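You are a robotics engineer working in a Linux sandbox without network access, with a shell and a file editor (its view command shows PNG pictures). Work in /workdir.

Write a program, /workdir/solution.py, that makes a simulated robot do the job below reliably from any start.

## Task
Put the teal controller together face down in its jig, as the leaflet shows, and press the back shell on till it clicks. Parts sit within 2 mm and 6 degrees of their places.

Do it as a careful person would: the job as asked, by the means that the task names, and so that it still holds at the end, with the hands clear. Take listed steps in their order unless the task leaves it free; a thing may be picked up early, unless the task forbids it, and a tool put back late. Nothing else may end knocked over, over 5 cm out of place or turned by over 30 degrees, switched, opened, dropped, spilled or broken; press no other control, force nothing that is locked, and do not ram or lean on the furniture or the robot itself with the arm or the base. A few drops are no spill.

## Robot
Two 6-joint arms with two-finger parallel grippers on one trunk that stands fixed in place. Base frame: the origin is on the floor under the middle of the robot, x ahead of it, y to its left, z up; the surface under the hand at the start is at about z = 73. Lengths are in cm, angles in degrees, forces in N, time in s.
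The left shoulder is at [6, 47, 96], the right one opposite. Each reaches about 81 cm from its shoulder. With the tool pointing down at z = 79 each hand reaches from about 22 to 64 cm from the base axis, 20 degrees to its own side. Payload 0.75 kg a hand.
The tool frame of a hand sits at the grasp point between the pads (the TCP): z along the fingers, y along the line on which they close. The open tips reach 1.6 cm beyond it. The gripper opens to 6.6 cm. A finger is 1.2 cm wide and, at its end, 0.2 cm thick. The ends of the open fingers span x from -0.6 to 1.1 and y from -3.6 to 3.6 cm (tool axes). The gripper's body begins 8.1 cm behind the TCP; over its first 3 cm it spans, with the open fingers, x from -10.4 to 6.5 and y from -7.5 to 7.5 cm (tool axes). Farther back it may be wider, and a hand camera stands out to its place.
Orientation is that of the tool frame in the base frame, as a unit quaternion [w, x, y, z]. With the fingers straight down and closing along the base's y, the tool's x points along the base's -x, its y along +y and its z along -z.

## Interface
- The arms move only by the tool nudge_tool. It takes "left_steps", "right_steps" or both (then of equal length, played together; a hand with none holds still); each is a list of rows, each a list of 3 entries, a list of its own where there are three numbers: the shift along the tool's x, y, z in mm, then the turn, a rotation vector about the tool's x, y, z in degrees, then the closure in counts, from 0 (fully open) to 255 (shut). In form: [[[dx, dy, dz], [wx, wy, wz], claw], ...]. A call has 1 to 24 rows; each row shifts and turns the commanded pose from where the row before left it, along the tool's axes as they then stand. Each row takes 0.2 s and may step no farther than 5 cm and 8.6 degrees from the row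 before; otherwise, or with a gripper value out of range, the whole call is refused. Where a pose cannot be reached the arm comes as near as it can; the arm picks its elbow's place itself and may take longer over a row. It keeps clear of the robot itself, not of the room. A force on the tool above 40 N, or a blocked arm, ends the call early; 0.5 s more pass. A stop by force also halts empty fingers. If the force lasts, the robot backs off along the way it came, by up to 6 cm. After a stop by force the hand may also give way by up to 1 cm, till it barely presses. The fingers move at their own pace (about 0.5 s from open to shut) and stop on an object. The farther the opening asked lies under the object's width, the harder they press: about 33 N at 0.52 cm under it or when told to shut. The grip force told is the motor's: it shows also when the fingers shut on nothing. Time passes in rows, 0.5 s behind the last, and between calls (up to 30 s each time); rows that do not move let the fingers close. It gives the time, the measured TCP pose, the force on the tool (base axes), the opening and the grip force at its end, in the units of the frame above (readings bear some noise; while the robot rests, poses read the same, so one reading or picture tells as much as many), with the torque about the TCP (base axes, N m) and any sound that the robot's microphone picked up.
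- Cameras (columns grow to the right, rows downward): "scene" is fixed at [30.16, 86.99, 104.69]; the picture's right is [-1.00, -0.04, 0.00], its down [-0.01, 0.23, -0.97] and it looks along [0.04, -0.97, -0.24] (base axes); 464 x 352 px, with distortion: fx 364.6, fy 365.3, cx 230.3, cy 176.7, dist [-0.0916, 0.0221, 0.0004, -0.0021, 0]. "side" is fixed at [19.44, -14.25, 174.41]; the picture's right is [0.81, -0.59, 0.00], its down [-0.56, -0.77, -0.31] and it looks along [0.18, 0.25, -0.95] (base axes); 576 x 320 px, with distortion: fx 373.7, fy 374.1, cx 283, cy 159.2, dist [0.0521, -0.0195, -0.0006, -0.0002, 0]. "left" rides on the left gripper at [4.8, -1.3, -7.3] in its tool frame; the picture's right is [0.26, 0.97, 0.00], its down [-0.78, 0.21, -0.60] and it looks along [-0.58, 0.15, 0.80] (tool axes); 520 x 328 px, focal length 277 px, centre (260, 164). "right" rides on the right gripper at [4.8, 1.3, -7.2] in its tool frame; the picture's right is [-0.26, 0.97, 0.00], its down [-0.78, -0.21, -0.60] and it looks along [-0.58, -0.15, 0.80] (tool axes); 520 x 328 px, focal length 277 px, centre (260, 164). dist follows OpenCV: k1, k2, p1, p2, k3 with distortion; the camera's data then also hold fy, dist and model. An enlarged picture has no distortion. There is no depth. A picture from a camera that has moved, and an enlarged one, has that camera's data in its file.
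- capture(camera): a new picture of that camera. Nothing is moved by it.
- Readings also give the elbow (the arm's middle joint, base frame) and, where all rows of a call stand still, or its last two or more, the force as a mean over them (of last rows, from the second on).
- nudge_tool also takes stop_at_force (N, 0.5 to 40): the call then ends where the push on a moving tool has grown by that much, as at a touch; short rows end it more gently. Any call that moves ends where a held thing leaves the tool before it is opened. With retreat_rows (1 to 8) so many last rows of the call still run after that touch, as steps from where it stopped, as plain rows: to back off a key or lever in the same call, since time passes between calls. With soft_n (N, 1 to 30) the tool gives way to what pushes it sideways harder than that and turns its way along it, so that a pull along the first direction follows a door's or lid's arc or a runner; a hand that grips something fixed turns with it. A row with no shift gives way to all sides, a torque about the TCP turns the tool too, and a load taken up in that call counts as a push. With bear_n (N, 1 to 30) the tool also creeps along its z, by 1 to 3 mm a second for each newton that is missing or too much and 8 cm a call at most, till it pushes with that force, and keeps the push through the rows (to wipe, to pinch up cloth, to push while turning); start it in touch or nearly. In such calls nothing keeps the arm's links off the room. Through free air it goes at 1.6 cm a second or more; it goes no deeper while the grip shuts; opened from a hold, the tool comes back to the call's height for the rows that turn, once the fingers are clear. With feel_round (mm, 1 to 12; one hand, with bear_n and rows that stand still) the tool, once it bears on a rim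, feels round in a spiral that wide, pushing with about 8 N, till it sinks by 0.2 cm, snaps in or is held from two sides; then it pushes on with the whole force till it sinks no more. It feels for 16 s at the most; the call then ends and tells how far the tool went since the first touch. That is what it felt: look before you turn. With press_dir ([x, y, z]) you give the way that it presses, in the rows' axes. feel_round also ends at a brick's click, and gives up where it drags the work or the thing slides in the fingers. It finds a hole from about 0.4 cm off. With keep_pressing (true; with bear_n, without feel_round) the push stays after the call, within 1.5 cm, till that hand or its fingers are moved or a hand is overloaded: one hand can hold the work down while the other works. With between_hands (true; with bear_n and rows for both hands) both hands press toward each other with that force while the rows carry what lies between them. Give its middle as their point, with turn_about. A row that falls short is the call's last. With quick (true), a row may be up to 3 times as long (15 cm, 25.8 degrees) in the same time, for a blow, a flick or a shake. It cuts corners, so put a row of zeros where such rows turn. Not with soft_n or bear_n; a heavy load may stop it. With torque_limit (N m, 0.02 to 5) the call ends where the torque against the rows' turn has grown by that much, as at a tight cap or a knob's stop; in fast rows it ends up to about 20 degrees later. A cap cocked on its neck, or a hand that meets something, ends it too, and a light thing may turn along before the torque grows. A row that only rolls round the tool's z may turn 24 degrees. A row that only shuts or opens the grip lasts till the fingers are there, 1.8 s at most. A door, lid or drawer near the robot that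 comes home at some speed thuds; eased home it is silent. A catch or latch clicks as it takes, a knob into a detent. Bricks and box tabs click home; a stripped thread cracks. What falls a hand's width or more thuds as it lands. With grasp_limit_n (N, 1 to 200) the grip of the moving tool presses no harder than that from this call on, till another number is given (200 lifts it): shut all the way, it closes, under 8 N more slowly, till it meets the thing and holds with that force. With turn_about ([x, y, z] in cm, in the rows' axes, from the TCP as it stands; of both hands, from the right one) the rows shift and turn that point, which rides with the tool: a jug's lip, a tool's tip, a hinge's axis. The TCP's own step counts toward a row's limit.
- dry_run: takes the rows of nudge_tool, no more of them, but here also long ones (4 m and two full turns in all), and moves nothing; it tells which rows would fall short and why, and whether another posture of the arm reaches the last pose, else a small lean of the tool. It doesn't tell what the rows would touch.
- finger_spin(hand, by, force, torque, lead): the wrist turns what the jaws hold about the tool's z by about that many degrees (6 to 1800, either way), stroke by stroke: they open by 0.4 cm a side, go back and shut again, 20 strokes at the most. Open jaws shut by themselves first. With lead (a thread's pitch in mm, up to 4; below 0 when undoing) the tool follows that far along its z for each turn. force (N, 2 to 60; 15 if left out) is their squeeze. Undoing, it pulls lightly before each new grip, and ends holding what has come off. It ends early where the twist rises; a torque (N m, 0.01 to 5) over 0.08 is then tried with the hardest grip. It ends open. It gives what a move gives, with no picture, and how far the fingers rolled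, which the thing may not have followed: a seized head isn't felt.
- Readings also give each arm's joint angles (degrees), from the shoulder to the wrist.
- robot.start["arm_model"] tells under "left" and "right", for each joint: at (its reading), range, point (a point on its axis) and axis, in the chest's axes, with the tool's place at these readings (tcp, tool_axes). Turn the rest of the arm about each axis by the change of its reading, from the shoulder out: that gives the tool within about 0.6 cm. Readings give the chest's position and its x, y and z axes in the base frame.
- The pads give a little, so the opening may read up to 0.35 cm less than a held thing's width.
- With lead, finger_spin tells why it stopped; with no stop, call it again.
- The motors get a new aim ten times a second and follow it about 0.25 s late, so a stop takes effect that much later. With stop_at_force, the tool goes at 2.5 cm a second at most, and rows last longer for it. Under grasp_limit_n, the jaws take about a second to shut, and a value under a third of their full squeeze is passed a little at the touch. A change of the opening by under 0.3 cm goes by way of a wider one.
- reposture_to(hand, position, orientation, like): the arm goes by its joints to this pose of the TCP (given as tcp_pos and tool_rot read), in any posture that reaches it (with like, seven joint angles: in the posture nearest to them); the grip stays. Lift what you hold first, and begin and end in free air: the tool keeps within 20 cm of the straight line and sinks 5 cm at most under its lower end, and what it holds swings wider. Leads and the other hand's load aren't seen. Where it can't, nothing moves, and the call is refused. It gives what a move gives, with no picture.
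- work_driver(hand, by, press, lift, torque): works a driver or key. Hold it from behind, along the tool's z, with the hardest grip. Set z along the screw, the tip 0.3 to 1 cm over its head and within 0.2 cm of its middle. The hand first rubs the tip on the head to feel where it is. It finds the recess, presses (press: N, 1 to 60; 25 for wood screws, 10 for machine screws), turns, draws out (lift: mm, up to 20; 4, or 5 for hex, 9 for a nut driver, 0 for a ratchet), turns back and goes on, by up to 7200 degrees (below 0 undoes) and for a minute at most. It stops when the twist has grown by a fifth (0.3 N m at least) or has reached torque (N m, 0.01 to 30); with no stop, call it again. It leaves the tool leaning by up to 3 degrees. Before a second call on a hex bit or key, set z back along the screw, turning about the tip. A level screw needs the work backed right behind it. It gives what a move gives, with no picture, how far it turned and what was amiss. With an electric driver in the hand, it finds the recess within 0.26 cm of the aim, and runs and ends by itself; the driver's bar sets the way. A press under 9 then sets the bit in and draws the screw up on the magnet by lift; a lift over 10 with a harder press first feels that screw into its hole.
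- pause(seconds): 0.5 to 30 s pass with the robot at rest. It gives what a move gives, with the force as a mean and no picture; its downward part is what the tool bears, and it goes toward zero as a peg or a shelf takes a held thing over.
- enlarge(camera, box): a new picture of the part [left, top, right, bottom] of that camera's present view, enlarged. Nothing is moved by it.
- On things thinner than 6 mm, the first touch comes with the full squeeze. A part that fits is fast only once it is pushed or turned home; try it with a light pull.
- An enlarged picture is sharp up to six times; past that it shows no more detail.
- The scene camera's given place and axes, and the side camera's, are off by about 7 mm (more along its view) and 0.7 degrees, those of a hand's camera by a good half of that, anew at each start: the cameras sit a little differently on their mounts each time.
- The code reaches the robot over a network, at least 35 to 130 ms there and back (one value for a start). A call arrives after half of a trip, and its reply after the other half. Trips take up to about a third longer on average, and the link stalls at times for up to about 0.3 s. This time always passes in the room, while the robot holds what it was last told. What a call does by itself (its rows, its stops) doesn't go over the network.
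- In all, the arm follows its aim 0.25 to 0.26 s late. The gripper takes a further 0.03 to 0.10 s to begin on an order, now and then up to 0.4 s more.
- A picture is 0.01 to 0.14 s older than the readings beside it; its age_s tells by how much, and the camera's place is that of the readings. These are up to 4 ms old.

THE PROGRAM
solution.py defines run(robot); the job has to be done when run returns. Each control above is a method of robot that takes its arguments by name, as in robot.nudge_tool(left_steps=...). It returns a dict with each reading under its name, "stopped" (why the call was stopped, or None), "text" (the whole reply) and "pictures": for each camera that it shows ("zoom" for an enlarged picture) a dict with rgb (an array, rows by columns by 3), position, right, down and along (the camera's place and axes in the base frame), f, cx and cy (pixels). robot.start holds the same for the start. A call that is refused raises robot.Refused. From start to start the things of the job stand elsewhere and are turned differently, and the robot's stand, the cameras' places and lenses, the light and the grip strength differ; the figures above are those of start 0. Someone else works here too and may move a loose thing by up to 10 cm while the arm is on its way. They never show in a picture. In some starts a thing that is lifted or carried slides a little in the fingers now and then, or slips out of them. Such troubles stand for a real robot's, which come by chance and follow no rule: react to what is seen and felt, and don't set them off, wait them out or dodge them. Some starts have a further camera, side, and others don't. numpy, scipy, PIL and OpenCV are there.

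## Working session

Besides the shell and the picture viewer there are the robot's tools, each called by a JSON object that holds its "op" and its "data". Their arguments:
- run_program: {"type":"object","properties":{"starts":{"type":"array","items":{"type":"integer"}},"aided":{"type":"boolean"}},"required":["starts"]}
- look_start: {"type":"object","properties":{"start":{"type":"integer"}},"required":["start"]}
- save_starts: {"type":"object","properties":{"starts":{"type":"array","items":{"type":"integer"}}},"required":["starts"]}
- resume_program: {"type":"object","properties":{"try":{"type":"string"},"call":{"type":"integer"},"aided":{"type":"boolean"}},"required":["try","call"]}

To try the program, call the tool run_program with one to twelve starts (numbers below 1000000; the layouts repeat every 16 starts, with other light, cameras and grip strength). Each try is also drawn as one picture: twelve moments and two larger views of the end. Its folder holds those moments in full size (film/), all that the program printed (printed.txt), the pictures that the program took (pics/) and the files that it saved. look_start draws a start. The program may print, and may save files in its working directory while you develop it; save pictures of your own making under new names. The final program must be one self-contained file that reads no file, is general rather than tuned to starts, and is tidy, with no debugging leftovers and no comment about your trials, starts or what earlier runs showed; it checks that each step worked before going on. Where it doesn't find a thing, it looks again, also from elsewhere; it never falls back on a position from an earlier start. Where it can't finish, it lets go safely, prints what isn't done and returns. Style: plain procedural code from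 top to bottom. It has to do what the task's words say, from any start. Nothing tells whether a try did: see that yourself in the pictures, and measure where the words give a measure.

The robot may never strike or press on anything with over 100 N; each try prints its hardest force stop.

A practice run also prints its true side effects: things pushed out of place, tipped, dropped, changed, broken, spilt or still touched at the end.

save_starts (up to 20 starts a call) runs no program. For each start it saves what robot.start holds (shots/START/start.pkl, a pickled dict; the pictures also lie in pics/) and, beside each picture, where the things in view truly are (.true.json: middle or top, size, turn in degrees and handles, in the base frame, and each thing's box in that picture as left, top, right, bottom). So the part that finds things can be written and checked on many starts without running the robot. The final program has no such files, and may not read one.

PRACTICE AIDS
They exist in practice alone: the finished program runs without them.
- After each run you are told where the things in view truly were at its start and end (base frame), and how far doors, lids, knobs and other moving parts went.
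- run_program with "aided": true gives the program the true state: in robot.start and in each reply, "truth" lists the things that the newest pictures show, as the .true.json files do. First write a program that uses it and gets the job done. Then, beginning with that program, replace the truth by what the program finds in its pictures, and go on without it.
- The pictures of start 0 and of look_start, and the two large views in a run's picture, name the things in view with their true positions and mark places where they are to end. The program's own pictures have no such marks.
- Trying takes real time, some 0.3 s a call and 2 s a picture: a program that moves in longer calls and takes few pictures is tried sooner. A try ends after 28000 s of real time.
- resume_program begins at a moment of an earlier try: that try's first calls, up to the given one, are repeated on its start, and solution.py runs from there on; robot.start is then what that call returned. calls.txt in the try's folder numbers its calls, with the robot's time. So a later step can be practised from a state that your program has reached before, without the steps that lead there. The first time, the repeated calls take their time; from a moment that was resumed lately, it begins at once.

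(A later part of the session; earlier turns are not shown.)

{"op": "run_program", "data": {"starts": [90,67,130,138,139,131,128,132,133,135,137,142], "aided": true}}

```text
start 90: the program ran to its end; ended at 1230 s after 798 calls; force stops 1, the hardest at 43 N; side effects: pad front on the floor; pad cross key on the floor; picture: runs/046_start90/film.png
truly, at the start (base frame, cm): controller jig middle [54.8, -7.6, 74.5], turned -80.0 degrees; front shell middle [58.7, 10.7, 74.5], turned -102.0 degrees; orange pad button middle [45.8, -23.0, 74.2], turned 25.0 degrees; white pad button middle [32.3, -0.4, 74.2], turned -69.0 degrees; purple pad button middle [36.1, 19.2, 74.2], turned 28.0 degrees; yellow pad button middle [30.1, -4.1, 73.6], turned -104.0 degrees; direction key middle [46.1, 18.3, 74.2], turned -17.0 degrees; rubber key sheet middle [40.5, -4.0, 74.7], turned -94.0 degrees; main board middle [57.5, -25.5, 74.8], turned -97.0 degrees; pouch battery middle [36.1, 5.7, 74.0], turned 148.0 degrees; vibration motor middle [50.1, -36.9, 74.1], turned -61.0 degrees; back shell middle [39.7, -34.6, 74.5], turned 88.0 degrees; project mat middle [48.0, -6.0, 73.7], turned -90.0 degrees; controller leaflet middle [77.6, -8.2, 86.3], turned -94.0 degrees
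truly, at the end (base frame, cm): controller jig middle [51.9, -9.1, 74.5], turned -90.0 degrees; front shell middle [19.5, -19.6, 0.9], turned -76.0 degrees; orange pad button middle [45.8, -23.0, 74.2], turned 25.0 degrees; white pad button middle [32.3, -0.4, 74.2], turned -69.0 degrees; purple pad button middle [34.4, -38.1, 74.2], turned -1.0 degrees; yellow pad button middle [30.1, -4.1, 73.6], turned -104.0 degrees; direction key middle [20.7, -24.0, 1.3], turned -37.0 degrees; rubber key sheet middle [40.1, -4.3, 74.7], turned -92.0 degrees; main board middle [57.5, -25.5, 74.8], turned -97.0 degrees; pouch battery middle [36.1, 5.7, 74.0], turned 148.0 degrees; vibration motor middle [50.1, -36.9, 74.1], turned -61.0 degrees; back shell middle [40.0, -34.7, 74.4], turned 86.0 degrees
Not done: the back shell hasn't clicked home. Parts that aren't in: purple, orange, white, yellow, sheet, board, battery, motor, back

start 67: the program ran to its end; ended at 866 s after 613 calls; force stops 0; side effects: none; picture: runs/046_start67/film.png
truly, at the start (base frame, cm): controller jig middle [52.0, -6.0, 74.5], turned -90.0 degrees; front shell middle [57.5, 13.0, 74.5], turned -84.0 degrees; orange pad button middle [35.8, 22.0, 74.2], turned 168.0 degrees; white pad button middle [50.4, 19.7, 74.2], turned -149.0 degrees; purple pad button middle [38.1, 28.6, 74.2], turned 75.0 degrees; yellow pad button middle [36.3, 6.2, 74.2], turned 23.0 degrees; direction key middle [31.6, -8.5, 74.1], turned -84.0 degrees; rubber key sheet middle [40.5, -4.0, 74.7], turned -94.0 degrees; main board middle [57.5, -25.5, 74.8], turned -97.0 degrees; pouch battery middle [60.1, -6.5, 74.0], turned -31.0 degrees; vibration motor middle [36.3, -14.4, 74.1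], turned -36.0 degrees; back shell middle [49.6, -32.1, 74.5], turned -91.0 degrees; project mat middle [48.0, -6.0, 73.7], turned -90.0 degrees
truly, at the end (base frame, cm): controller jig middle [51.6, -6.2, 74.5], turned -90.0 degrees; front shell middle [51.6, -6.3, 75.6], turned -90.0 degrees; orange pad button middle [51.5, -1.1, 74.9], turned -4.0 degrees; purple pad button middle [51.6, -3.5, 74.9], turned -111.0 degrees; direction key middle [51.6, -10.3, 74.9], turned 90.0 degrees; rubber key sheet middle [51.6, -6.3, 75.8], turned -90.0 degrees; main board middle [51.6, -6.3, 76.3], turned -90.0 degrees; pouch battery middle [51.6, -2.3, 76.6], turned -90.0 degrees; vibration motor middle [51.6, -10.5, 76.7], turned -90.0 degrees; back shell middle [51.6, -6.3, 76.7], turned -90.0 degrees
The controller is put together and its back shell has clicked home.

start 130: the program ran to its end; ended at 1214 s after 776 calls; force stops 0; side effects: none; picture: runs/046_start130/film.png
truly, at the start (base frame, cm): controller jig middle [56.7, -6.2, 74.5], turned 107.0 degrees; front shell middle [56.6, 15.8, 74.5], turned -176.0 degrees; orange pad button middle [45.8, 22.4, 74.2], turned 78.0 degrees; white pad button middle [51.3, 7.6, 74.2], turned 149.0 degrees; purple pad button middle [44.5, 2.7, 74.2], turned -37.0 degrees; yellow pad button middle [30.1, 9.7, 73.6], turned 91.0 degrees; direction key middle [44.8, 14.2, 74.2], turned 93.0 degrees; rubber key sheet middle [40.5, -9.0, 74.7], turned -94.0 degrees; main board middle [57.5, -30.5, 74.8], turned -97.0 degrees; pouch battery middle [50.2, -20.8, 74.0], turned 85.0 degrees; vibration motor middle [53.0, -44.1, 74.1], turned -168.0 degrees; back shell middle [35.6, -27.7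, 74.5], turned 95.0 degrees; project mat middle [48.0, -11.0, 73.7], turned -90.0 degrees
truly, at the end (base frame, cm): controller jig middle [54.3, -7.3, 74.5], turned 95.0 degrees; front shell middle [54.3, -7.3, 75.6], turned -85.0 degrees; orange pad button middle [53.8, -2.0, 74.9], turned 98.0 degrees; white pad button middle [55.2, -3.2, 74.9], turned 85.0 degrees; purple pad button middle [54.1, -4.6, 74.9], turned -111.0 degrees; yellow pad button middle [52.8, -3.4, 74.9], turned -81.0 degrees; direction key middle [54.7, -11.3, 74.9], turned 95.0 degrees; rubber key sheet middle [54.4, -7.3, 75.8], turned -85.0 degrees; main board middle [54.4, -7.3, 76.3], turned -85.0 degrees; pouch battery middle [54.0, -3.3, 76.6], turned -85.0 degrees; vibration motor middle [54.7, -11.5, 76.7], turned -86.0 degrees; back shell middle [54.3, -7.3, 76.7], turned -85.0 degrees; project mat middle [48.0, -11.0, 73.7], turned -90.0 degrees
The controller is put together and its back shell has clicked home.

start 138: the program ran to its end; ended at 1167 s after 794 calls; force stops 0; side effects: none; picture: runs/046_start138/film.png
truly, at the start (base frame, cm): controller jig middle [54.8, -7.6, 74.5], turned -80.0 degrees; front shell middle [58.7, 10.7, 74.5], turned -102.0 degrees; orange pad button middle [45.8, -23.0, 74.2], turned 25.0 degrees; white pad button middle [32.3, -0.4, 74.2], turned -69.0 degrees; purple pad button middle [36.1, 19.2, 74.2], turned 28.0 degrees; yellow pad button middle [30.1, -4.1, 73.6], turned -104.0 degrees; direction key middle [46.1, 18.3, 74.2], turned -17.0 degrees; rubber key sheet middle [40.5, -4.0, 74.7], turned -94.0 degrees; main board middle [57.5, -25.5, 74.8], turned -97.0 degrees; pouch battery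 middle [36.1, 5.7, 74.0], turned 148.0 degrees; vibration motor middle [50.1, -36.9, 74.1], turned -61.0 degrees; back shell middle [39.7, -34.6, 74.5], turned 88.0 degrees; project mat middle [48.0, -6.0, 73.7], turned -90.0 degrees
truly, at the end (base frame, cm): controller jig middle [52.3, -9.0, 74.5], turned -88.0 degrees; front shell middle [52.3, -9.0, 75.6], turned -88.0 degrees; orange pad button middle [52.0, -3.7, 74.9], turned 24.0 degrees; purple pad button middle [52.1, -6.2, 74.9], turned -46.0 degrees; direction key middle [52.4, -13.0, 74.9], turned -88.0 degrees; rubber key sheet middle [52.2, -9.0, 75.8], turned -87.0 degrees; main board middle [52.2, -9.0, 76.3], turned -87.0 degrees; pouch battery middle [52.1, -5.1, 76.6], turned -87.0 degrees; vibration motor middle [52.4, -13.2, 76.7], turned -87.0 degrees; back shell middle [52.3, -9.0, 76.7], turned 92.0 degrees
The controller is put together and its back shell has clicked home.

start 139: the program ran to its end; ended at 950 s after 613 calls; force stops 0; side effects: none; picture: runs/046_start139/film.png
truly, at the start (base frame, cm): controller jig middle [57.0, -6.0, 74.5], turned -90.0 degrees; front shell middle [54.9, 23.4, 74.5], turned 102.0 degrees; orange pad button middle [39.4, 20.6, 74.2], turned -97.0 degrees; white pad button middle [44.3, 24.3, 74.2], turned 74.0 degrees; purple pad button middle [40.7, -6.8, 74.2], turned 171.0 degrees; yellow pad button middle [66.9, -12.8, 74.2], turned 106.0 degrees; direction key middle [45.6, 5.5, 74.2], turned 6.0 degrees; rubber key sheet middle [45.5, -4.0, 74.7], turned -94.0 degrees; main board middle [62.5, -25.5, 74.8], turned -97.0 degrees; pouch battery middle [38.5, -16.8, 74.0], turned -49.0 degrees; vibration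 motor middle [44.7, -35.4, 74.1], turned 46.0 degrees; back shell middle [44.9, -28.5, 74.5], turned -177.0 degrees; project mat middle [53.0, -6.0, 73.7], turned -90.0 degrees
truly, at the end (base frame, cm): controller jig middle [54.1, -12.6, 74.5], turned -90.0 degrees; front shell middle [50.5, -13.0, 75.5], turned 12.0 degrees; direction key middle [54.5, -12.2, 75.4], turned 102.0 degrees; rubber key sheet middle [50.4, -13.0, 75.7], turned 12.0 degrees; main board middle [50.8, -13.5, 76.5], turned 30.0 degrees; pouch battery middle [38.5, -16.8, 74.0], turned -49.0 degrees; vibration motor middle [44.7, -35.4, 74.1], turned 46.0 degrees; back shell middle [44.9, -28.5, 74.5], turned -177.0 degrees
Not done: the back shell hasn't clicked home. Parts that aren't in: board, battery, motor, back

start 131: the program ran to its end; ended at 1120 s after 778 calls; force stops 0; side effects: none; picture: runs/046_start131/film.png
truly, at the start (base frame, cm): controller jig middle [52.0, -6.0, 74.5], turned -90.0 degrees; front shell middle [57.5, 13.0, 74.5], turned -84.0 degrees; orange pad button middle [35.8, 22.0, 74.2], turned 168.0 degrees; white pad button middle [50.4, 19.7, 74.2], turned -149.0 degrees; purple pad button middle [38.1, 28.6, 74.2], turned 75.0 degrees; yellow pad button middle [36.3, 6.2, 74.2], turned 23.0 degrees; direction key middle [31.6, -8.5, 74.1], turned -84.0 degrees; rubber key sheet middle [40.5, -4.0, 74.7], turned -94.0 degrees; main board middle [57.5, -25.5, 74.8], turned -97.0 degrees; pouch battery middle [60.1, -6.5, 74.0], turned -31.0 degrees; vibration motor middle [36.3, -14.4, 74.1], turned -36.0 degrees; back shell middle [49.6, -32.1, 74.5], turned -91.0 degrees; project mat middle [48.0, -6.0, 73.7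], turned -90.0 degrees
truly, at the end (base frame, cm): controller jig middle [51.7, -6.2, 74.5], turned -90.0 degrees; front shell middle [51.7, -6.2, 75.6], turned -90.0 degrees; purple pad button middle [51.7, -3.4, 74.9], turned -53.0 degrees; direction key middle [51.7, -10.2, 74.9], turned -180.0 degrees; rubber key sheet middle [51.7, -6.1, 75.8], turned -90.0 degrees; main board middle [51.7, -6.1, 76.3], turned -90.0 degrees; pouch battery middle [51.8, -2.1, 76.6], turned -91.0 degrees; vibration motor middle [51.8, -10.3, 76.7], turned -90.0 degrees; back shell middle [51.7, -6.2, 76.7], turned -90.0 degrees
The controller is put together and its back shell has clicked home.

start 128: the program ran to its end; ended at 759 s after 494 calls; force stops 0; side effects: none; picture: runs/046_start128/film.png
truly, at the start (base frame, cm): controller jig middle [47.0, 4.0, 74.5], turned -90.0 degrees; front shell middle [44.4, 31.7, 74.5], turned 12.0 degrees; orange pad button middle [35.9, -4.3, 74.2], turned -67.0 degrees; white pad button middle [31.4, 29.3, 74.2], turned 97.0 degrees; purple pad button middle [28.7, -2.8, 74.2], turned 150.0 degrees; yellow pad button middle [34.7, 34.8, 74.2], turned -3.0 degrees; direction key middle [29.8, 6.6, 74.2], turned 160.0 degrees; rubber key sheet middle [35.5, 6.0, 74.7], turned -94.0 degrees; main board middle [52.5, -15.5, 74.8], turned -97.0 degrees; pouch battery middle [47.5, -29.1, 74.0], turned 110.0 degrees; vibration motor middle [42.6, -21.5, 74.1], turned 112.0 degrees; back shell middle [31.0, -19.7, 74.5], turned -66.0 degrees; project mat middle [43.0, 4.0, 73.7], turned -90.0 degrees; controller leaflet middle [71.7, 10.6, 86.3], turned -93.0 degrees
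truly, at the end (base frame, cm): controller jig middle [46.7, 3.8, 74.5], turned -90.0 degrees; front shell middle [46.8, 3.8, 75.6], turned -90.0 degrees; white pad button middle [48.0, 7.8, 74.9], turned -7.0 degrees; purple pad button middle [46.8, 6.5, 74.9], turned -140.0 degrees; yellow pad button middle [45.5, 7.8, 74.9], turned -76.0 degrees; direction key middle [46.9, -0.2, 74.9], turned -180.0 degrees; rubber key sheet middle [46.8, 3.8, 75.8], turned -89.0 degrees; main board middle [46.8, 3.8, 76.3], turned -89.0 degrees; pouch battery middle [46.8, 7.7, 76.6], turned -89.0 degrees; vibration motor middle [46.9, -0.4, 76.7], turned -89.0 degrees; back shell middle [46.8, 3.8, 76.7], turned -90.0 degrees
The controller is put together and its back shell has clicked home.

start 132: the program ran to its end; ended at 693 s after 449 calls; force stops 0; side effects: none; picture: runs/046_start132/film.png
truly, at the start (base frame, cm): controller jig middle [47.0, -6.0, 74.5], turned -90.0 degrees; front shell middle [44.0, 8.9, 74.5], turned 4.0 degrees; orange pad button middle [38.2, 25.4, 74.2], turned -31.0 degrees; white pad button middle [31.8, 26.8, 74.2], turned -180.0 degrees; purple pad button middle [28.7, -3.7, 74.2], turned -15.0 degrees; yellow pad button middle [34.7, 18.2, 74.2], turned -51.0 degrees; direction key middle [32.6, 10.1, 74.2], turned -94.0 degrees; rubber key sheet middle [35.5, -4.0, 74.7], turned -94.0 degrees; main board middle [52.5, -25.5, 74.8], turned -97.0 degrees; pouch battery middle [46.8, -38.3, 74.0], turned -2.0 degrees; vibration motor middle [51.3, -36.6, 74.1], turned 57.0 degrees; back shell middle [30.6, -26.0, 74.5], turned 124.0 degrees; project mat middle [43.0, -6.0, 73.7], turned -90.0 degrees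; controller leaflet middle [69.6, -0.2, 86.3], turned -90.0 degrees
truly, at the end (base frame, cm): controller jig middle [46.8, -6.2, 74.5], turned -90.0 degrees; front shell middle [46.7, -6.2, 75.6], turned -90.0 degrees; orange pad button middle [46.7, -1.0, 74.9], turned 156.0 degrees; white pad button middle [47.9, -2.2, 74.9], turned 60.0 degrees; purple pad button middle [46.7, -3.5, 74.9], turned 62.0 degrees; yellow pad button middle [45.4, -2.3, 74.9], turned -164.0 degrees; direction key middle [46.8, -10.2, 74.9], turned -89.0 degrees; rubber key sheet middle [46.7, -6.2, 75.8], turned -90.0 degrees; main board middle [46.7, -6.2, 76.3], turned -89.0 degrees; pouch battery middle [46.6, -2.2, 76.6], turned -89.0 degrees; vibration motor middle [46.8, -10.4, 76.7], turned -89.0 degrees; back shell middle [46.7, -6.2, 76.7], turned 90.0 degrees
The controller is put together and its back shell has clicked home.

start 133: the program ran to its end; ended at 739 s after 480 calls; force stops 0; side effects: none; picture: runs/046_start133/film.png
truly, at the start (base frame, cm): controller jig middle [47.0, -6.0, 74.5], turned -90.0 degrees; front shell middle [53.9, 21.8, 74.5], turned 165.0 degrees; orange pad button middle [32.7, 19.4, 74.2], turned 132.0 degrees; white pad button middle [27.2, 4.1, 74.2], turned 15.0 degrees; purple pad button middle [36.7, 28.3, 74.2], turned -26.0 degrees; yellow pad button middle [41.8, 19.1, 74.2], turned 15.0 degrees; direction key middle [55.5, -7.8, 74.2], turned -166.0 degrees; rubber key sheet middle [35.5, -4.0, 74.7], turned -94.0 degrees; main board middle [52.5, -25.5, 74.8], turned -97.0 degrees; pouch battery middle [30.9, 9.1, 74.0], turned -125.0 degrees; vibration motor middle [44.7, -20.4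, 74.1], turned -146.0 degrees; back shell middle [32.9, -33.5, 74.5], turned -108.0 degrees; project mat middle [43.0, -6.0, 73.7], turned -90.0 degrees; controller leaflet middle [70.1, -10.0, 86.3], turned -91.0 degrees
truly, at the end (base frame, cm): controller jig middle [47.0, -6.0, 74.5], turned -90.0 degrees; front shell middle [46.9, -6.1, 75.6], turned -90.0 degrees; orange pad button middle [46.9, -0.8, 74.9], turned -36.0 degrees; white pad button middle [48.2, -2.0, 74.9], turned -58.0 degrees; purple pad button middle [46.9, -3.3, 74.9], turned 172.0 degrees; yellow pad button middle [45.6, -2.0, 74.9], turned -110.0 degrees; direction key middle [46.9, -10.0, 74.9], turned -180.0 degrees; rubber key sheet middle [46.9, -6.1, 75.8], turned -90.0 degrees; main board middle [46.9, -6.1, 76.3], turned -89.0 degrees; pouch battery middle [46.8, -2.1, 76.6], turned -89.0 degrees; back shell middle [46.9, -6.1, 76.7], turned 90.0 degrees
The controller is put together and its back shell has clicked home.

start 135: the program ran to its end; ended at 1427 s after 1083 calls; force stops 0; side effects: pad front is still touched; pad board is still touched; pad back is still touched; picture: runs/046_start135/film.png
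truly, at the start (base frame, cm): controller jig middle [47.0, -11.0, 74.5], turned -90.0 degrees; front shell middle [34.2, 23.2, 74.5], turned -49.0 degrees; orange pad button middle [44.0, 12.5, 74.2], turned 53.0 degrees; white pad button middle [29.5, -12.8, 74.2], turned -178.0 degrees; purple pad button middle [39.2, -17.5, 74.2], turned 168.0 degrees; yellow pad button middle [40.6, 1.4, 74.2], turned 24.0 degrees; direction key middle [32.4, 8.9, 74.2], turned 47.0 degrees; rubber key sheet middle [35.5, -9.0, 74.7], turned -94.0 degrees; main board middle [52.5, -30.5, 74.8], turned -97.0 degrees; pouch battery middle [42.9, -40.6, 74.0], turned -34.0 degrees; vibration motor middle [28.6, -31.6, 74.1], turned -152.0 degrees; back shell middle [41.3, -29.1, 74.5], turned -95.0 degrees; project mat middle [43.0, -11.0, 73.7], turned -90.0 degrees; orange t-shirt middle [73.6, -46.7, 76.2], its own corners (two of the hem, then the upper outer ends) [[74.0, -54.6, 73.1], [73.2, -47.4, 73.1], [83.4, -41.8, 73.1], [65.9, -52.2, 73.1]], the middle of its top edge [75.8, -38.3, 73.5], 20% lying open; controller leaflet middle [72.6, -12.1, 86.3], turned -94.0 degrees
truly, at the end (base frame, cm): controller jig middle [46.0, -11.5, 74.5], turned -93.0 degrees; front shell middle [43.2, -24.8, 74.6], turned -14.0 degrees; orange pad button middle [38.1, -23.6, 74.2], turned 163.0 degrees; white pad button middle [29.5, -12.8, 74.2], turned -178.0 degrees; purple pad button middle [40.5, -24.2, 74.2], turned 105.0 degrees; yellow pad button middle [39.0, -25.1, 74.2], turned 47.0 degrees; direction key middle [47.1, -25.8, 74.2], turned 77.0 degrees; rubber key sheet middle [43.3, -24.8, 75.0], turned -13.0 degrees; main board middle [43.2, -24.9, 75.5], turned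 -13.0 degrees; pouch battery middle [39.3, -24.7, 76.1], turned -5.0 degrees; vibration motor middle [47.3, -25.8, 75.9], turned -13.0 degrees; back shell middle [43.3, -24.7, 76.2], turned 0.0 degrees; project mat middle [43.1, -10.9, 73.7], turned -90.0 degrees; controller leaflet middle [72.6, -12.1, 86.3], turned -94.0 degrees; orange t-shirt middle [73.6, -46.7, 76.2], its own corners (two of the hem, then the upper outer ends) [[74.0, -54.6, 73.1], [73.2, -47.4, 73.1], [83.4, -41.8, 73.1], [65.9, -52.2, 73.1]], the middle of its top edge [75.8, -38.3, 73.5], 20% lying open
The work was cut short: RuntimeError('dev cap')
Not done: the back shell hasn't clicked home. Parts that aren't in: back

start 137: the program ran to its end; ended at 701 s after 467 calls; force stops 0; side effects: none; picture: runs/046_start137/film.png
truly, at the start (base frame, cm): controller jig middle [47.0, -6.0, 74.5], turned -90.0 degrees; front shell middle [53.1, 17.1, 74.5], turned -77.0 degrees; orange pad button middle [31.1, 4.8, 74.2], turned 148.0 degrees; white pad button middle [27.4, -7.7, 74.2], turned -57.0 degrees; purple pad button middle [39.9, 15.6, 74.2], turned -122.0 degrees; yellow pad button middle [45.8, 7.7, 74.2], turned 35.0 degrees; direction key middle [28.9, 21.0, 74.2], turned -177.0 degrees; rubber key sheet middle [35.5, -4.0, 74.7], turned -94.0 degrees; main board middle [52.5, -25.5, 74.8], turned -97.0 degrees; pouch battery middle [44.4, -26.6, 74.0], turned -20.0 degrees; vibration motor middle [34.0, -14.7, 74.1], turned -150.0 degrees; back shell middle [33.3, -33.7, 74.5], turned 35.0 degrees; project mat middle [43.0, -6.0, 73.7], turned -90.0 degrees; controller leaflet middle [73.0, -3.9, 86.3], turned -85.0 degrees
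truly, at the end (base frame, cm): controller jig middle [46.7, -6.1, 74.5], turned -90.0 degrees; front shell middle [46.7, -6.1, 75.6], turned -90.0 degrees; purple pad button middle [46.8, -3.4, 74.9], turned 119.0 degrees; direction key middle [46.8, -10.1, 74.9], turned 180.0 degrees; rubber key sheet middle [46.7, -6.1, 75.8], turned -90.0 degrees; main board middle [46.7, -6.2, 76.3], turned -90.0 degrees; pouch battery middle [46.7, -2.2, 76.6], turned -90.0 degrees; vibration motor middle [46.7, -10.4, 76.7], turned -90.0 degrees; back shell middle [46.7, -6.1, 76.7], turned -90.0 degrees
The controller is put together and its back shell has clicked home.

start 142: the program ran to its end; ended at 890 s after 585 calls; force stops 0; side effects: none; picture: runs/046_start142/film.png
truly, at the start (base frame, cm): controller jig middle [52.0, -1.0, 74.5], turned -90.0 degrees; front shell middle [42.8, 31.0, 74.5], turned -172.0 degrees; orange pad button middle [60.0, 26.0, 74.2], turned 94.0 degrees; white pad button middle [32.7, -3.0, 74.2], turned 24.0 degrees; purple pad button middle [41.0, -8.4, 74.2], turned 117.0 degrees; yellow pad button middle [50.0, 21.0, 74.2], turned -77.0 degrees; direction key middle [32.9, 21.5, 74.2], turned -155.0 degrees; rubber key sheet middle [40.5, 1.0, 74.7], turned -94.0 degrees; main board middle [57.5, -20.5, 74.8], turned -97.0 degrees; pouch battery middle [46.5, -17.0, 74.0], turned 20.0 degrees; vibration motor middle [64.4, -25.1, 74.0], turned -38.0 degrees; back shell middle [54.4, -33.3, 74.5], turned 163.0 degrees; project mat middle [48.0, -1.0, 73.7], turned -90.0 degrees
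truly, at the end (base frame, cm): controller jig middle [51.7, -1.2, 74.5], turned -90.0 degrees; front shell middle [51.7, -1.2, 75.6], turned -90.0 degrees; orange pad button middle [51.8, 4.0, 74.9], turned 83.0 degrees; white pad button middle [53.0, 2.8, 74.9], turned 84.0 degrees; purple pad button middle [51.8, 1.5, 74.9], turned 119.0 degrees; yellow pad button middle [50.5, 2.8, 74.9], turned 28.0 degrees; direction key middle [51.7, -5.2, 74.9], turned -180.0 degrees; rubber key sheet middle [51.7, -1.3, 75.8], turned -92.0 degrees; main board middle [51.7, -1.3, 76.3], turned -91.0 degrees; vibration motor middle [51.7, -5.5, 76.7], turned -91.0 degrees; back shell middle [51.7, -1.2, 76.7], turned -89.0 degrees
The controller is put together and its back shell has clicked home.
```

```bash
cd /workdir && python3 sumry.py runs/046_* | cut -c1-420; awk '/CHECKPOINT done key/{f=1} f' runs/046_start90/log.txt | grep -v "DEVIATE\|settled\|RESYNC\|   #" | cut -c1-165 | head -60
```

```text
046_start128 sv157|fro.s|key.s|pur.s|ora.s|whi.s|yel...s|she.rs|boa.r.rs|bat*bat?bat.s|mot.s|bach<snap>s|P END759 c494
046_start130 sv161| DRAGGED@84 fro* SLIPPED@100 ?fro*fro.s|key*key.s|pur..s|ora..r..r.r.rora.s|whi*whi.s|yel~yel*yel~yel.r...s|she.s|boa.s|bat*bat.rs|mot.rs|bac BLOCKED@697 bac BLOCKED@712 bach<snap>s|P DRAGGED@774  END1213 c776
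046_start131 sv175|batfro*fro.s|key~key......key.s|pur.s|ora.s|whi.rs|yel.r.r.r.rs|she.r.s|boa.r.r.rs|bat.r..r.r..bat....ss|mot.s|bach<snap>s|P END1119 c778
046_start132 sv184|fro.s|key.s|pur.s|ora.s|whi.s|yel?yel.s|she.s|boa.s|bat.s|mot.s|bach<snap>s|P END692 c449
046_start133 sv153|fro*fro.s|key.s|pur.s|ora.s|whi.rs|yel?yel.s|she.s|boa.r.rs|bat.s|mot.s|bach<snap><pop>s|<snap>P END738 c480
046_start135 sv170|fro*fro.s|key.s|pur.s|ora.s|whi~whi???????whi BLOCKED@297 whi SHOVE@299 sswhi SHOVE@305 ?whi~whi~whi SHOVE@315 sswhi SHOVE@322 sswhi SHOVE@329 ?whi?whi SHOVE@340 s|yel.s|she~she.ssshesheshe BLOCKED@459 she BLOCKED@474 she BLOCKED@492 she BLOCKED@507 she BLOCKED@522 she BLOCKED@535 she BLOCKED@550 she BLOCKED@565 she BLOCKED@585 she BLOCKED@602 she BLOCKED@622 she BLOCKED@639 she BLOCKED@653 she BLO
046_start137 sv145|fro.s|key*key..s|pur.rs|ora.s|whi.rs|yel.s|she.s|boa.s|bat.s|mot.s|bach<snap>s|P END701 c467
046_start138 sv167| DRAGGED@85 fro SHOVE@85 ?fro*fro.s|key*key*?key......key.s|pur*pur....s|ora.s|whi.rs|yel~yel* BLOCKED@462 yel*yel....r.s|she.s|boa.s|bat*bat..s|mot BLOCKED@699 mot~mot.rs|bach<snap>s|P DRAGGED@793  END1167 c794
046_start139 sv181|?fro*fro.s|key..s|pur.rs|ora*ora.rs|whi*whi.r..r..s|yel.s|she.rs|boa.???????????????<thud>??? END949 c613
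046_start142 sv165|fro BLOCKED@85 fro.rs|key*key.s|pur.s|ora..rs|whi.rs|yel.s|she.rs|boa.r.rs|bat*bat.s|mot* unsettled@471 mot SHOVE@471 ?mot*mot.s|bach<snap>s|P END890 c585
046_start67 sv159|batfro*fro.s|key~key~key......key.s|pur.rs|ora.rs|whi*whi.s|yel.s|she.s|boa.s|bat..s|mot.s|bach<snap>s|P END866 c613
046_start90 sv156| DRAGGED@83 fro SHOVE@83 ?fro*fro.s|key*key.s|pur.r.r..r.r.pur BLOCKED@331 pur..spurpurpurpurpurpur~pur????????? BLOCKED@555 ????????? STOP@616 ??????<thud>????????????????????? END1229 c798
 389.5 c218 CHECKPOINT done key
 389.5 c218 PLAN purple 5.6 left lean 45 1.4 None
 399.3 c221 see#46 purple l r1.5 q 0.93 seen 0.84 paint 1.00 share 1.00 next 0.93 [36.05 18.99 73.61] yaw -87.9 tilt 4.5 err [-0.01 -0.2 ] yaw 0.0 tilt(true) 0 z 0.0
 401.4 c224 see#47 purple l r0.6 q 0.87 seen 0.78 paint 1.00 share 1.00 next 0.87 [36.12 19.   73.59] yaw -87.9 tilt 1.3 err [ 0.03 -0.2 ] yaw 0.0 tilt(true) 0 z -0.
 405.8 c228 shut 1.24 23.1 grip error [-0.15  0.    0.01  0.61  0.71  1.49]
 407.0 c230 see#48 purple l r0.3 q 0.87 seen 0.78 paint 1.00 share 0.50 next 0.86 [36.22 18.89 75.04] yaw 29.8 tilt 1.2  0.3s
 407.0 c230 held change [-0.05  0.02  0.02 -0.43  1.23 -2.05] opening 1.24
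 414.4 c233 see#49 purple l r0.3 q 0.91 seen 0.82 paint 1.00 share 0.49 next 0.90 [53.87 -4.64 77.39] yaw 129.0 tilt 1.5  0.1s
 414.4 c233 held change [ 0.01 -0.01  0.01 -0.36 -0.05  9.21] opening 1.24
 414.4 c234 see#50 jig l r2.0 q 0.91 seen 0.82 paint 0.92 share 0.48 next 0.91 [51.9  -9.6  73.57] yaw -90.5 tilt 0.1  0.3s
 414.4 c234 jig change [-0.06 -0.02 -0.04 -0.26 -0.45 -0.35]
 417.4 c235 CHECKPOINT over purple
 420.1 c239 see#51 seat change [-0.02 -0.02 -0.   -0.14 -0.02  0.02] seen 0.82 share 0.34
 424.3 c244 before [ 0.08 -0.07  0.32]
 425.7 c245 after [-0.02  0.09  0.  ] [-3.5  3.6  1.7]
 429.0 c246 rubbed [ 0.13  0.1  -0.12] [ 3.9 -3.5  4.8]
 429.8 c247 further [ 0.26 -0.03  0.04] [ 1.  -0.1  1.8]
 431.8 c249 see#52 seat change [-0.02 -0.   -0.01 -0.13 -0.02  0.31] seen 0.81 share 0.33
 436.9 c255 before [ 0.02 -0.07  0.22]
 438.3 c256 after [-0.07 -0.12  0.25] [-4.7  4.7  1.8]
 441.5 c257 rubbed [-0.01 -0.03  0.11] [-0.2 -0.2  1.4]
 443.3 c259 see#53 seat change [ 0.04  0.01 -0.04 -0.02 -0.06  0.28] seen 0.82 share 0.33
 448.4 c265 before [ 0.14 -0.23  0.43]
 449.9 c266 after [-0.08 -0.02 -0.35] [-5.2  4.5  2.6]
 450.7 c267 further [-0.09 -0.09 -0.37] [-8.5  7.7  4.5]
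 451.5 c268 further [-0.04 -0.12 -0.37] [-9.4  9.7  4.8]
 453.4 c270 see#54 seat change [ 0.05  0.02  0.08 -0.28 -0.19  0.7 ] seen 0.76 share 0.34
 456.9 c274 before [0.03 0.07 0.21]
 458.3 c275 after [0.02 0.06 0.19] [-0.9  1.4  2.4]
 461.6 c276 rubbed [-0.    0.12 -0.28] [-0.8  0.1  2.4]
 462.4 c277 further [ 0.25 -0.03 -0.18] [-0.3  0.2  1.5]
 463.2 c278 further [ 0.26 -0.11 -0.2 ] [ 2.5 -0.9  2.3]
 465.2 c280 see#55 seat change [-0.09 -0.06 -0.13  0.13 -0.02  0.15] seen 0.83 share 0.33
 468.2 c283 before [0.12 0.03 0.27]
 469.6 c284 after [0.13 0.01 0.26] [-4.9  5.3  2. ]
 472.9 c285 rubbed [-0.01  0.09 -0.13] [ 3.6 -3.7  0.9]
 473.7 c286 further [ 0.04 -0.   -0.17] [-8.1  7.1  3.3]
 474.5 c287 further [ 0.1  -0.07 -0.07] [-7.5  7.   4.2]
 476.3 c289 see#56 seat change [ 0.02  0.01 -0.   -0.01 -0.06  0.08] seen 0.83 share 0.32
 480.9 c294 before [ 0.   -0.03  0.26]
 482.3 c295 after [-0.05  0.   -0.15] [-9.1  8.5  2.7]
 483.1 c296 further [ 0.14 -0.04 -0.11] [-3.8  4.7  2.7]
 483.9 c297 further [ 0.25 -0.17 -0.05] [ 1.1 -1.1  2.5]
 488.4 c300 STOP [44.97 -2.43 73.6 ]
 504.1 c304 see#57 purple l r0.3 q 0.86 seen 0.77 paint 1.00 share 0.49 next 0.86 [45.01 -2.48 76.49] yaw 168.9 tilt 2.0  0.1s
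 504.1 c304 held change [ 0.04 -0.01 -0.02 -0.58 -1.74  2.72] opening 1.24
 508.5 c308 put down at [44.79 -2.37 73.48]
 511.1 c310 PLAN purple 2.0 right lean 20 1.4 None
 525.8 c315 see#58 purple r r1.5 q 0.86 seen 0.85 paint 0.06 share 1.00 next 0.85 [44.51 -2.41 73.6 ] yaw 162.4 tilt 8.4 err [-0.1 -0.4] yaw -0.0 tilt(true) 0 z -0.0
 529.9 c320 see#59 purple r r0.6 q 0.89 seen 0.80 paint 1.00 share 1.00 next 0.89 [44.23 -2.61 73.69] yaw 159.2 tilt 25.7 err [-0.24 -0.5 ] yaw 0.0 tilt(true) 0 z 0.
 542.1 c331 BLOCKED [ 0.07  1.19 -1.53 -0.22  0.8   0.51] [ -1.4    2.48 -54.76  -1.68   1.87   0.94]
 544.7 c333 PLAN purple 3.2 right lean 35 1.4 None
 562.1 c338 see#60 purple r r1.5 q 0.90 seen 0.81 paint 1.00 share 1.00 next 0.90 [44.15 -2.37 73.65] yaw 145.8 tilt 26.4 err [-0.28 -0.38] yaw -0.0 tilt(true) 0 z 0
 565.4 c342 see#61 purple r r0.6 q 0.81 seen 0.72 paint 1.00 share 1.00 next 0.81 [44.14 -2.13 73.66] yaw 149.4 tilt 30.9 err [-0.29 -0.26] yaw -0.0 tilt(true) 0 z 0
 565.4 c343 see#62 purple r r0.6 q 0.85 seen 0.76 paint 1.00 share 1.00 next 0.85 [44.61 -2.35 73.54] yaw -2.9 tilt 2.1 err [-0.07 -0.36] yaw -0.0 tilt(true) 0 z -0.
 577.2 c352 shut 1.24 24.5 grip error [-0.34  0.    0.25  0.57  1.26 -0.75]
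 578.4 c354 see#63 purple r r0.3 q 0.89 seen 0.80 paint 1.00 share 0.56 next 0.89 [44.58 -2.42 74.82] yaw -153.5 tilt 1.2  0.1s
 578.4 c354 held change [ 0.01 -0.03  0.03 -0.88  0.76 -0.4 ] opening 1.24
 581.1 c356 see#64 purple r r0.3 q 0.93 seen 0.84 paint 1.00 share 0.56 next 0.93 [49.87 -8.95 78.25] yaw -166.1 tilt 0.3  0.3s
 581.1 c356 held change [-0.    0.01  0.    0.19  0.13 -0.68] opening 1.24
```

```bash
cd /workdir && awk '$2=="c356"{f=1} f' runs/046_start90/log.txt | grep -v "DEVIATE\|settled\|RESYNC\|   #" | cut -c1-185 | head -64
```

```text
 581.1 c356 see#64 purple r r0.3 q 0.93 seen 0.84 paint 1.00 share 0.56 next 0.93 [49.87 -8.95 78.25] yaw -166.1 tilt 0.3  0.3s
 581.1 c356 held change [-0.    0.01  0.    0.19  0.13 -0.68] opening 1.24
 581.1 c357 see#65 jig r r2.0 q 0.92 seen 0.83 paint 0.91 share 0.64 next 0.92 [51.89 -9.57 73.65] yaw -90.6 tilt 0.2  0.3s
 581.1 c357 jig change [ 0.06  0.01  0.07  0.52 -0.49 -0.15]
 584.1 c358 CHECKPOINT over purple
 587.6 c363 see#66 seat change [-0.01 -0.    0.05  0.1  -0.25 -0.11] seen 0.81 share 0.31
 590.2 c366 before [0.03 0.02 0.19]
 591.6 c367 after [-0.01 -0.03 -0.33] [-1.5 -1.5  2.9]
 592.4 c368 further [ 0.06  0.01 -0.39] [-5.2 -5.7  5.5]
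 593.2 c369 further [ 0.14  0.05 -0.4 ] [-2.2 -0.9  6.7]
 595.0 c371 see#67 seat change [ 0.    0.07  0.08 -0.05 -0.43  0.23] seen 0.80 share 0.31
 597.6 c374 before [0.04 0.01 0.31]
 599.0 c375 after [-0.01 -0.08 -0.23] [-5.3 -6.1  3.5]
 599.8 c376 further [ 0.07  0.04 -0.42] [-8.4 -7.8  4.1]
 600.6 c377 further [ 0.08  0.05 -0.43] [-3.7 -2.3  4.8]
 600.6 c378 see#68 seat change [-0.   -0.04 -0.07  0.1  -0.16 -0.23] seen 0.82 share 0.32
 600.6 c378 seen at [ 0.07  0.02 -0.36]
 603.2 c381 down [ 0.12  0.04 -0.36] [-11.1  -9.8   6.6]
 610.5 c385 see#69 under [ 0.01  0.08 -0.02 -0.85  0.18  0.31] seen 0.59 share 0.87
 615.5 c387 see#70 under [ 0.03  0.01 -0.15 -0.09  1.18  0.5 ] seen 0.60 share 0.86
 615.5 c388 see#71 purple r r0.4 q 0.84 seen 0.79 paint 1.00 share 0.72 next 0.76 [52.63 -7.46 74.53] yaw -166.8 tilt 7.3 err [ 0.06 -0.39] yaw 0.0 tilt(true) 8 z -0.07 0.7s
 615.5 c388 SEATED purple [-0.71  0.8  -0.   -0.79  7.03 -1.74] 0.28 [74.6, 76.0] 8
 615.5 c388 PLAN purple 4.6 right lean 15 1.4 None
 621.2 c390 see#72 purple r r1.5 q 0.91 seen 0.82 paint 1.00 share 0.98 next 0.89 [52.55 -7.68 75.68] yaw -177.7 tilt 10.3 err [-0.03 -0.64] yaw -0.0 tilt(true) 8 z 1.08 0.2s
 625.3 c395 see#73 purple r r0.6 q 0.84 seen 0.75 paint 1.00 share 0.99 next 0.84 [52.47 -7.72 75.54] yaw -153.7 tilt 9.2 err [-0.08 -0.7 ] yaw -0.0 tilt(true) 8 z 0.94 0.4s
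 625.3 c396 see#74 purple r r0.6 q 0.83 seen 0.74 paint 1.00 share 1.00 next 0.83 [52.43 -7.72 75.55] yaw -0.6 tilt 7.7 err [-0.1 -0.7] yaw 0.0 tilt(true) 8 z 0.95 0.8s
 631.6 c401 shut 0.07 0.0 grip error [ 0.18  0.    0.12  0.94 -0.18  0.9 ]
 634.2 c403 PLAN purple 2.9 right lean 15 1.4 None
 647.2 c407 see#75 purple r r1.5 q 0.93 seen 0.84 paint 1.00 share 1.00 next 0.93 [52.58 -7.49 75.61] yaw 147.7 tilt 5.6 err [ 0.03 -0.42] yaw -0.0 tilt(true) 8 z 1.01 0.1s
 650.3 c411 see#76 purple r r0.6 q 0.88 seen 0.79 paint 1.00 share 1.00 next 0.88 [52.52 -7.57 75.39] yaw 137.1 tilt 5.0 err [ 0.   -0.42] yaw -0.0 tilt(true) 8 z 0.79 0.2s
 656.2 c417 shut 0.0 25.2 grip error [ 0.04  0.   -0.26 -0.23 -0.17  2.66]
 659.0 c419 PLAN purple 3.2 right lean 25 1.4 None
 673.0 c423 see#77 purple r r1.5 q 0.86 seen 0.77 paint 1.00 share 1.00 next 0.58 [51.97 -7.88 75.95] yaw -86.6 tilt 5.9 err [ 0.   -0.53] yaw 0.0 tilt(true) 10 z 1.55 0.1s
 674.2 c425 see#78 purple r r0.6 q 0.91 seen 0.82 paint 1.00 share 1.00 next 0.84 [51.91 -7.58 74.61] yaw -79.7 tilt 7.3 err [-0.07 -0.25] yaw 0.0 tilt(true) 10 z 0.21 0.2s
 683.0 c434 shut 0.0 0.0 grip error [ 0.37  0.   -0.41 -0.26 -0.09 -6.44]
 685.8 c436 PLAN purple 4.8 right lean 30 1.4 None
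 687.5 c438 see#79 purple r r1.5 q 0.88 seen 0.79 paint 1.00 share 0.95 next 0.87 [52.12 -7.58 74.94] yaw 162.4 tilt 13.8 err [ 0.06 -0.42] yaw -0.0 tilt(true) 5 z 0.74 0.2s
 691.0 c442 see#80 purple r r0.6 q 0.90 seen 0.81 paint 1.00 share 1.00 next 0.83 [51.95 -7.76 75.47] yaw 175.6 tilt 19.7 err [-0.11 -0.66] yaw -0.0 tilt(true) 5 z 1.27 0.2s
 698.0 c448 shut 0.0 19.5 grip error [ 0.03  0.    0.01 -1.01 -0.49  1.86]
 700.6 c450 PLAN purple 3.4 right lean 20 1.4 None
 711.4 c453 see#81 purple r r1.5 q 0.90 seen 0.81 paint 1.00 share 0.93 next 0.89 [52.13 -7.46 75.25] yaw 159.8 tilt 21.4 err [ 0.12 -0.38] yaw -0.0 tilt(true) 5 z 1.05 0.2s
 714.7 c457 see#82 purple r r0.6 q 0.81 seen 0.72 paint 1.00 share 0.91 next 0.80 [51.84 -7.37 74.89] yaw -177.6 tilt 27.0 err [-0.01 -0.3 ] yaw -0.0 tilt(true) 5 z 0.69 0.2s
 714.7 c458 see#83 purple r r0.6 q 0.88 seen 0.79 paint 1.00 share 0.71 next 0.87 [52.16 -7.81 74.55] yaw 0.3 tilt 7.5 err [ 0.09 -0.47] yaw 0.0 tilt(true) 5 z 0.35 0.8s
 732.1 c475 shut 2.07 20.3 grip error [ 0.12  0.   -0.27 -0.97 -0.98  4.81]
 736.1 c477 PLAN purple 3.7 right lean 25 1.4 None
 751.3 c481 see#84 purple r r1.5 q 0.92 seen 0.83 paint 1.00 share 1.00 next 0.83 [51.98 -7.48 74.54] yaw -107.6 tilt 8.9 err [-0.05 -0.27] yaw 0.0 tilt(true) 10 z 0.14 0.3s
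 751.3 c481 lies otherwise [-0.18  0.14 -0.16  9.87 -6.82  4.62]
 751.3 c481 PLAN purple 5.4 right lean 15 1.4 None
 754.1 c483 see#85 purple r r1.5 q 0.88 seen 0.79 paint 1.00 share 0.99 next 0.88 [51.78 -7.42 74.65] yaw -105.1 tilt 16.3 err [-0.15 -0.27] yaw 0.0 tilt(true) 10 z 0.25 0.2s
 758.7 c488 see#86 purple r r0.6 q 0.89 seen 0.80 paint 1.00 share 0.71 next 0.77 [52.02 -7.82 74.63] yaw -86.1 tilt 10.3 err [-0.04 -0.43] yaw -0.0 tilt(true) 10 z 0.23 0.5s
 767.7 c496 shut 1.38 23.6 grip error [ 0.05  0.    0.12  0.63 -0.51  7.37]
 768.9 c498 see#87 purple r r0.3 q 0.82 seen 0.73 paint 1.00 share 0.60 next 0.80 [52.14 -7.98 76.53] yaw -179.8 tilt 11.6  0.2s
 768.9 c498 held change [-0.09  0.07  0.19  1.83 -0.38 -4.11] opening 1.38
 772.1 c500 see#88 purple r r0.3 q 0.81 seen 0.72 paint 0.98 share 0.55 next 0.79 [49.97 -8.91 78.58] yaw -164.9 tilt 1.8  0.2s
 772.1 c500 held change [-0.05  0.09  0.2  -1.39 -1.15  0.04] opening 1.38
 772.1 c501 see#89 jig r r2.0 q 0.58 seen 0.49 paint 0.72 share 0.65 next 0.58 [50.45 -9.46 73.36] yaw -84.0 tilt 0.2  0.3s
 772.1 c502 see#90 jig r r12.0 q 0.57 seen 0.51 paint 0.81 share 0.42 next 0.57 [ 49.35 -12.36  73.77] yaw -69.8 tilt 0.1  0.5s
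 787.8 c506 candidate jig [45.06 -5.08 73.6 ]
 787.8 c507 see#91 jig l r1.5 q 0.47 seen 0.43 paint 0.27 share 0.96 next 0.47 [45.   -5.03 73.5 ] yaw 177.3 tilt 1.9 err [-6.87  4.1 ] yaw -92.7 tilt(true) 0 z -0.10 0.6s
 787.8 c508 see#92 jig l r1.5 q 0.49 seen 0.42 paint 0.42 share 0.97 next 0.48 [44.9  -5.01 73.97] yaw -2.8 tilt 2.8 err [-7.03  4.03] yaw 87.2 tilt(true) 0 z 0.37 1.4s
 787.8 c508 candidate jig [51.94 -9.4  73.6 ]
 787.8 c509 see#93 jig l r1.5 q 0.58 seen 0.56 paint 0.12 share 0.87 next 0.58 [51.96 -9.5  73.45] yaw -90.4 tilt 1.0 err [ 0.04 -0.38] yaw -0.4 tilt(true) 0 z -0.15 0.4s
 787.8 c510 see#94 jig l r1.5 q 0.57 seen 0.55 paint 0.16 share 0.88 next 0.57 [51.96 -9.5  73.44] yaw -90.4 tilt 0.7 err [ 0.04 -0.4 ] yaw -0.4 tilt(true) 0 z -0.16 1.3s
 787.8 c510 candidate jig [50.02 -3.16 73.6 ]
```

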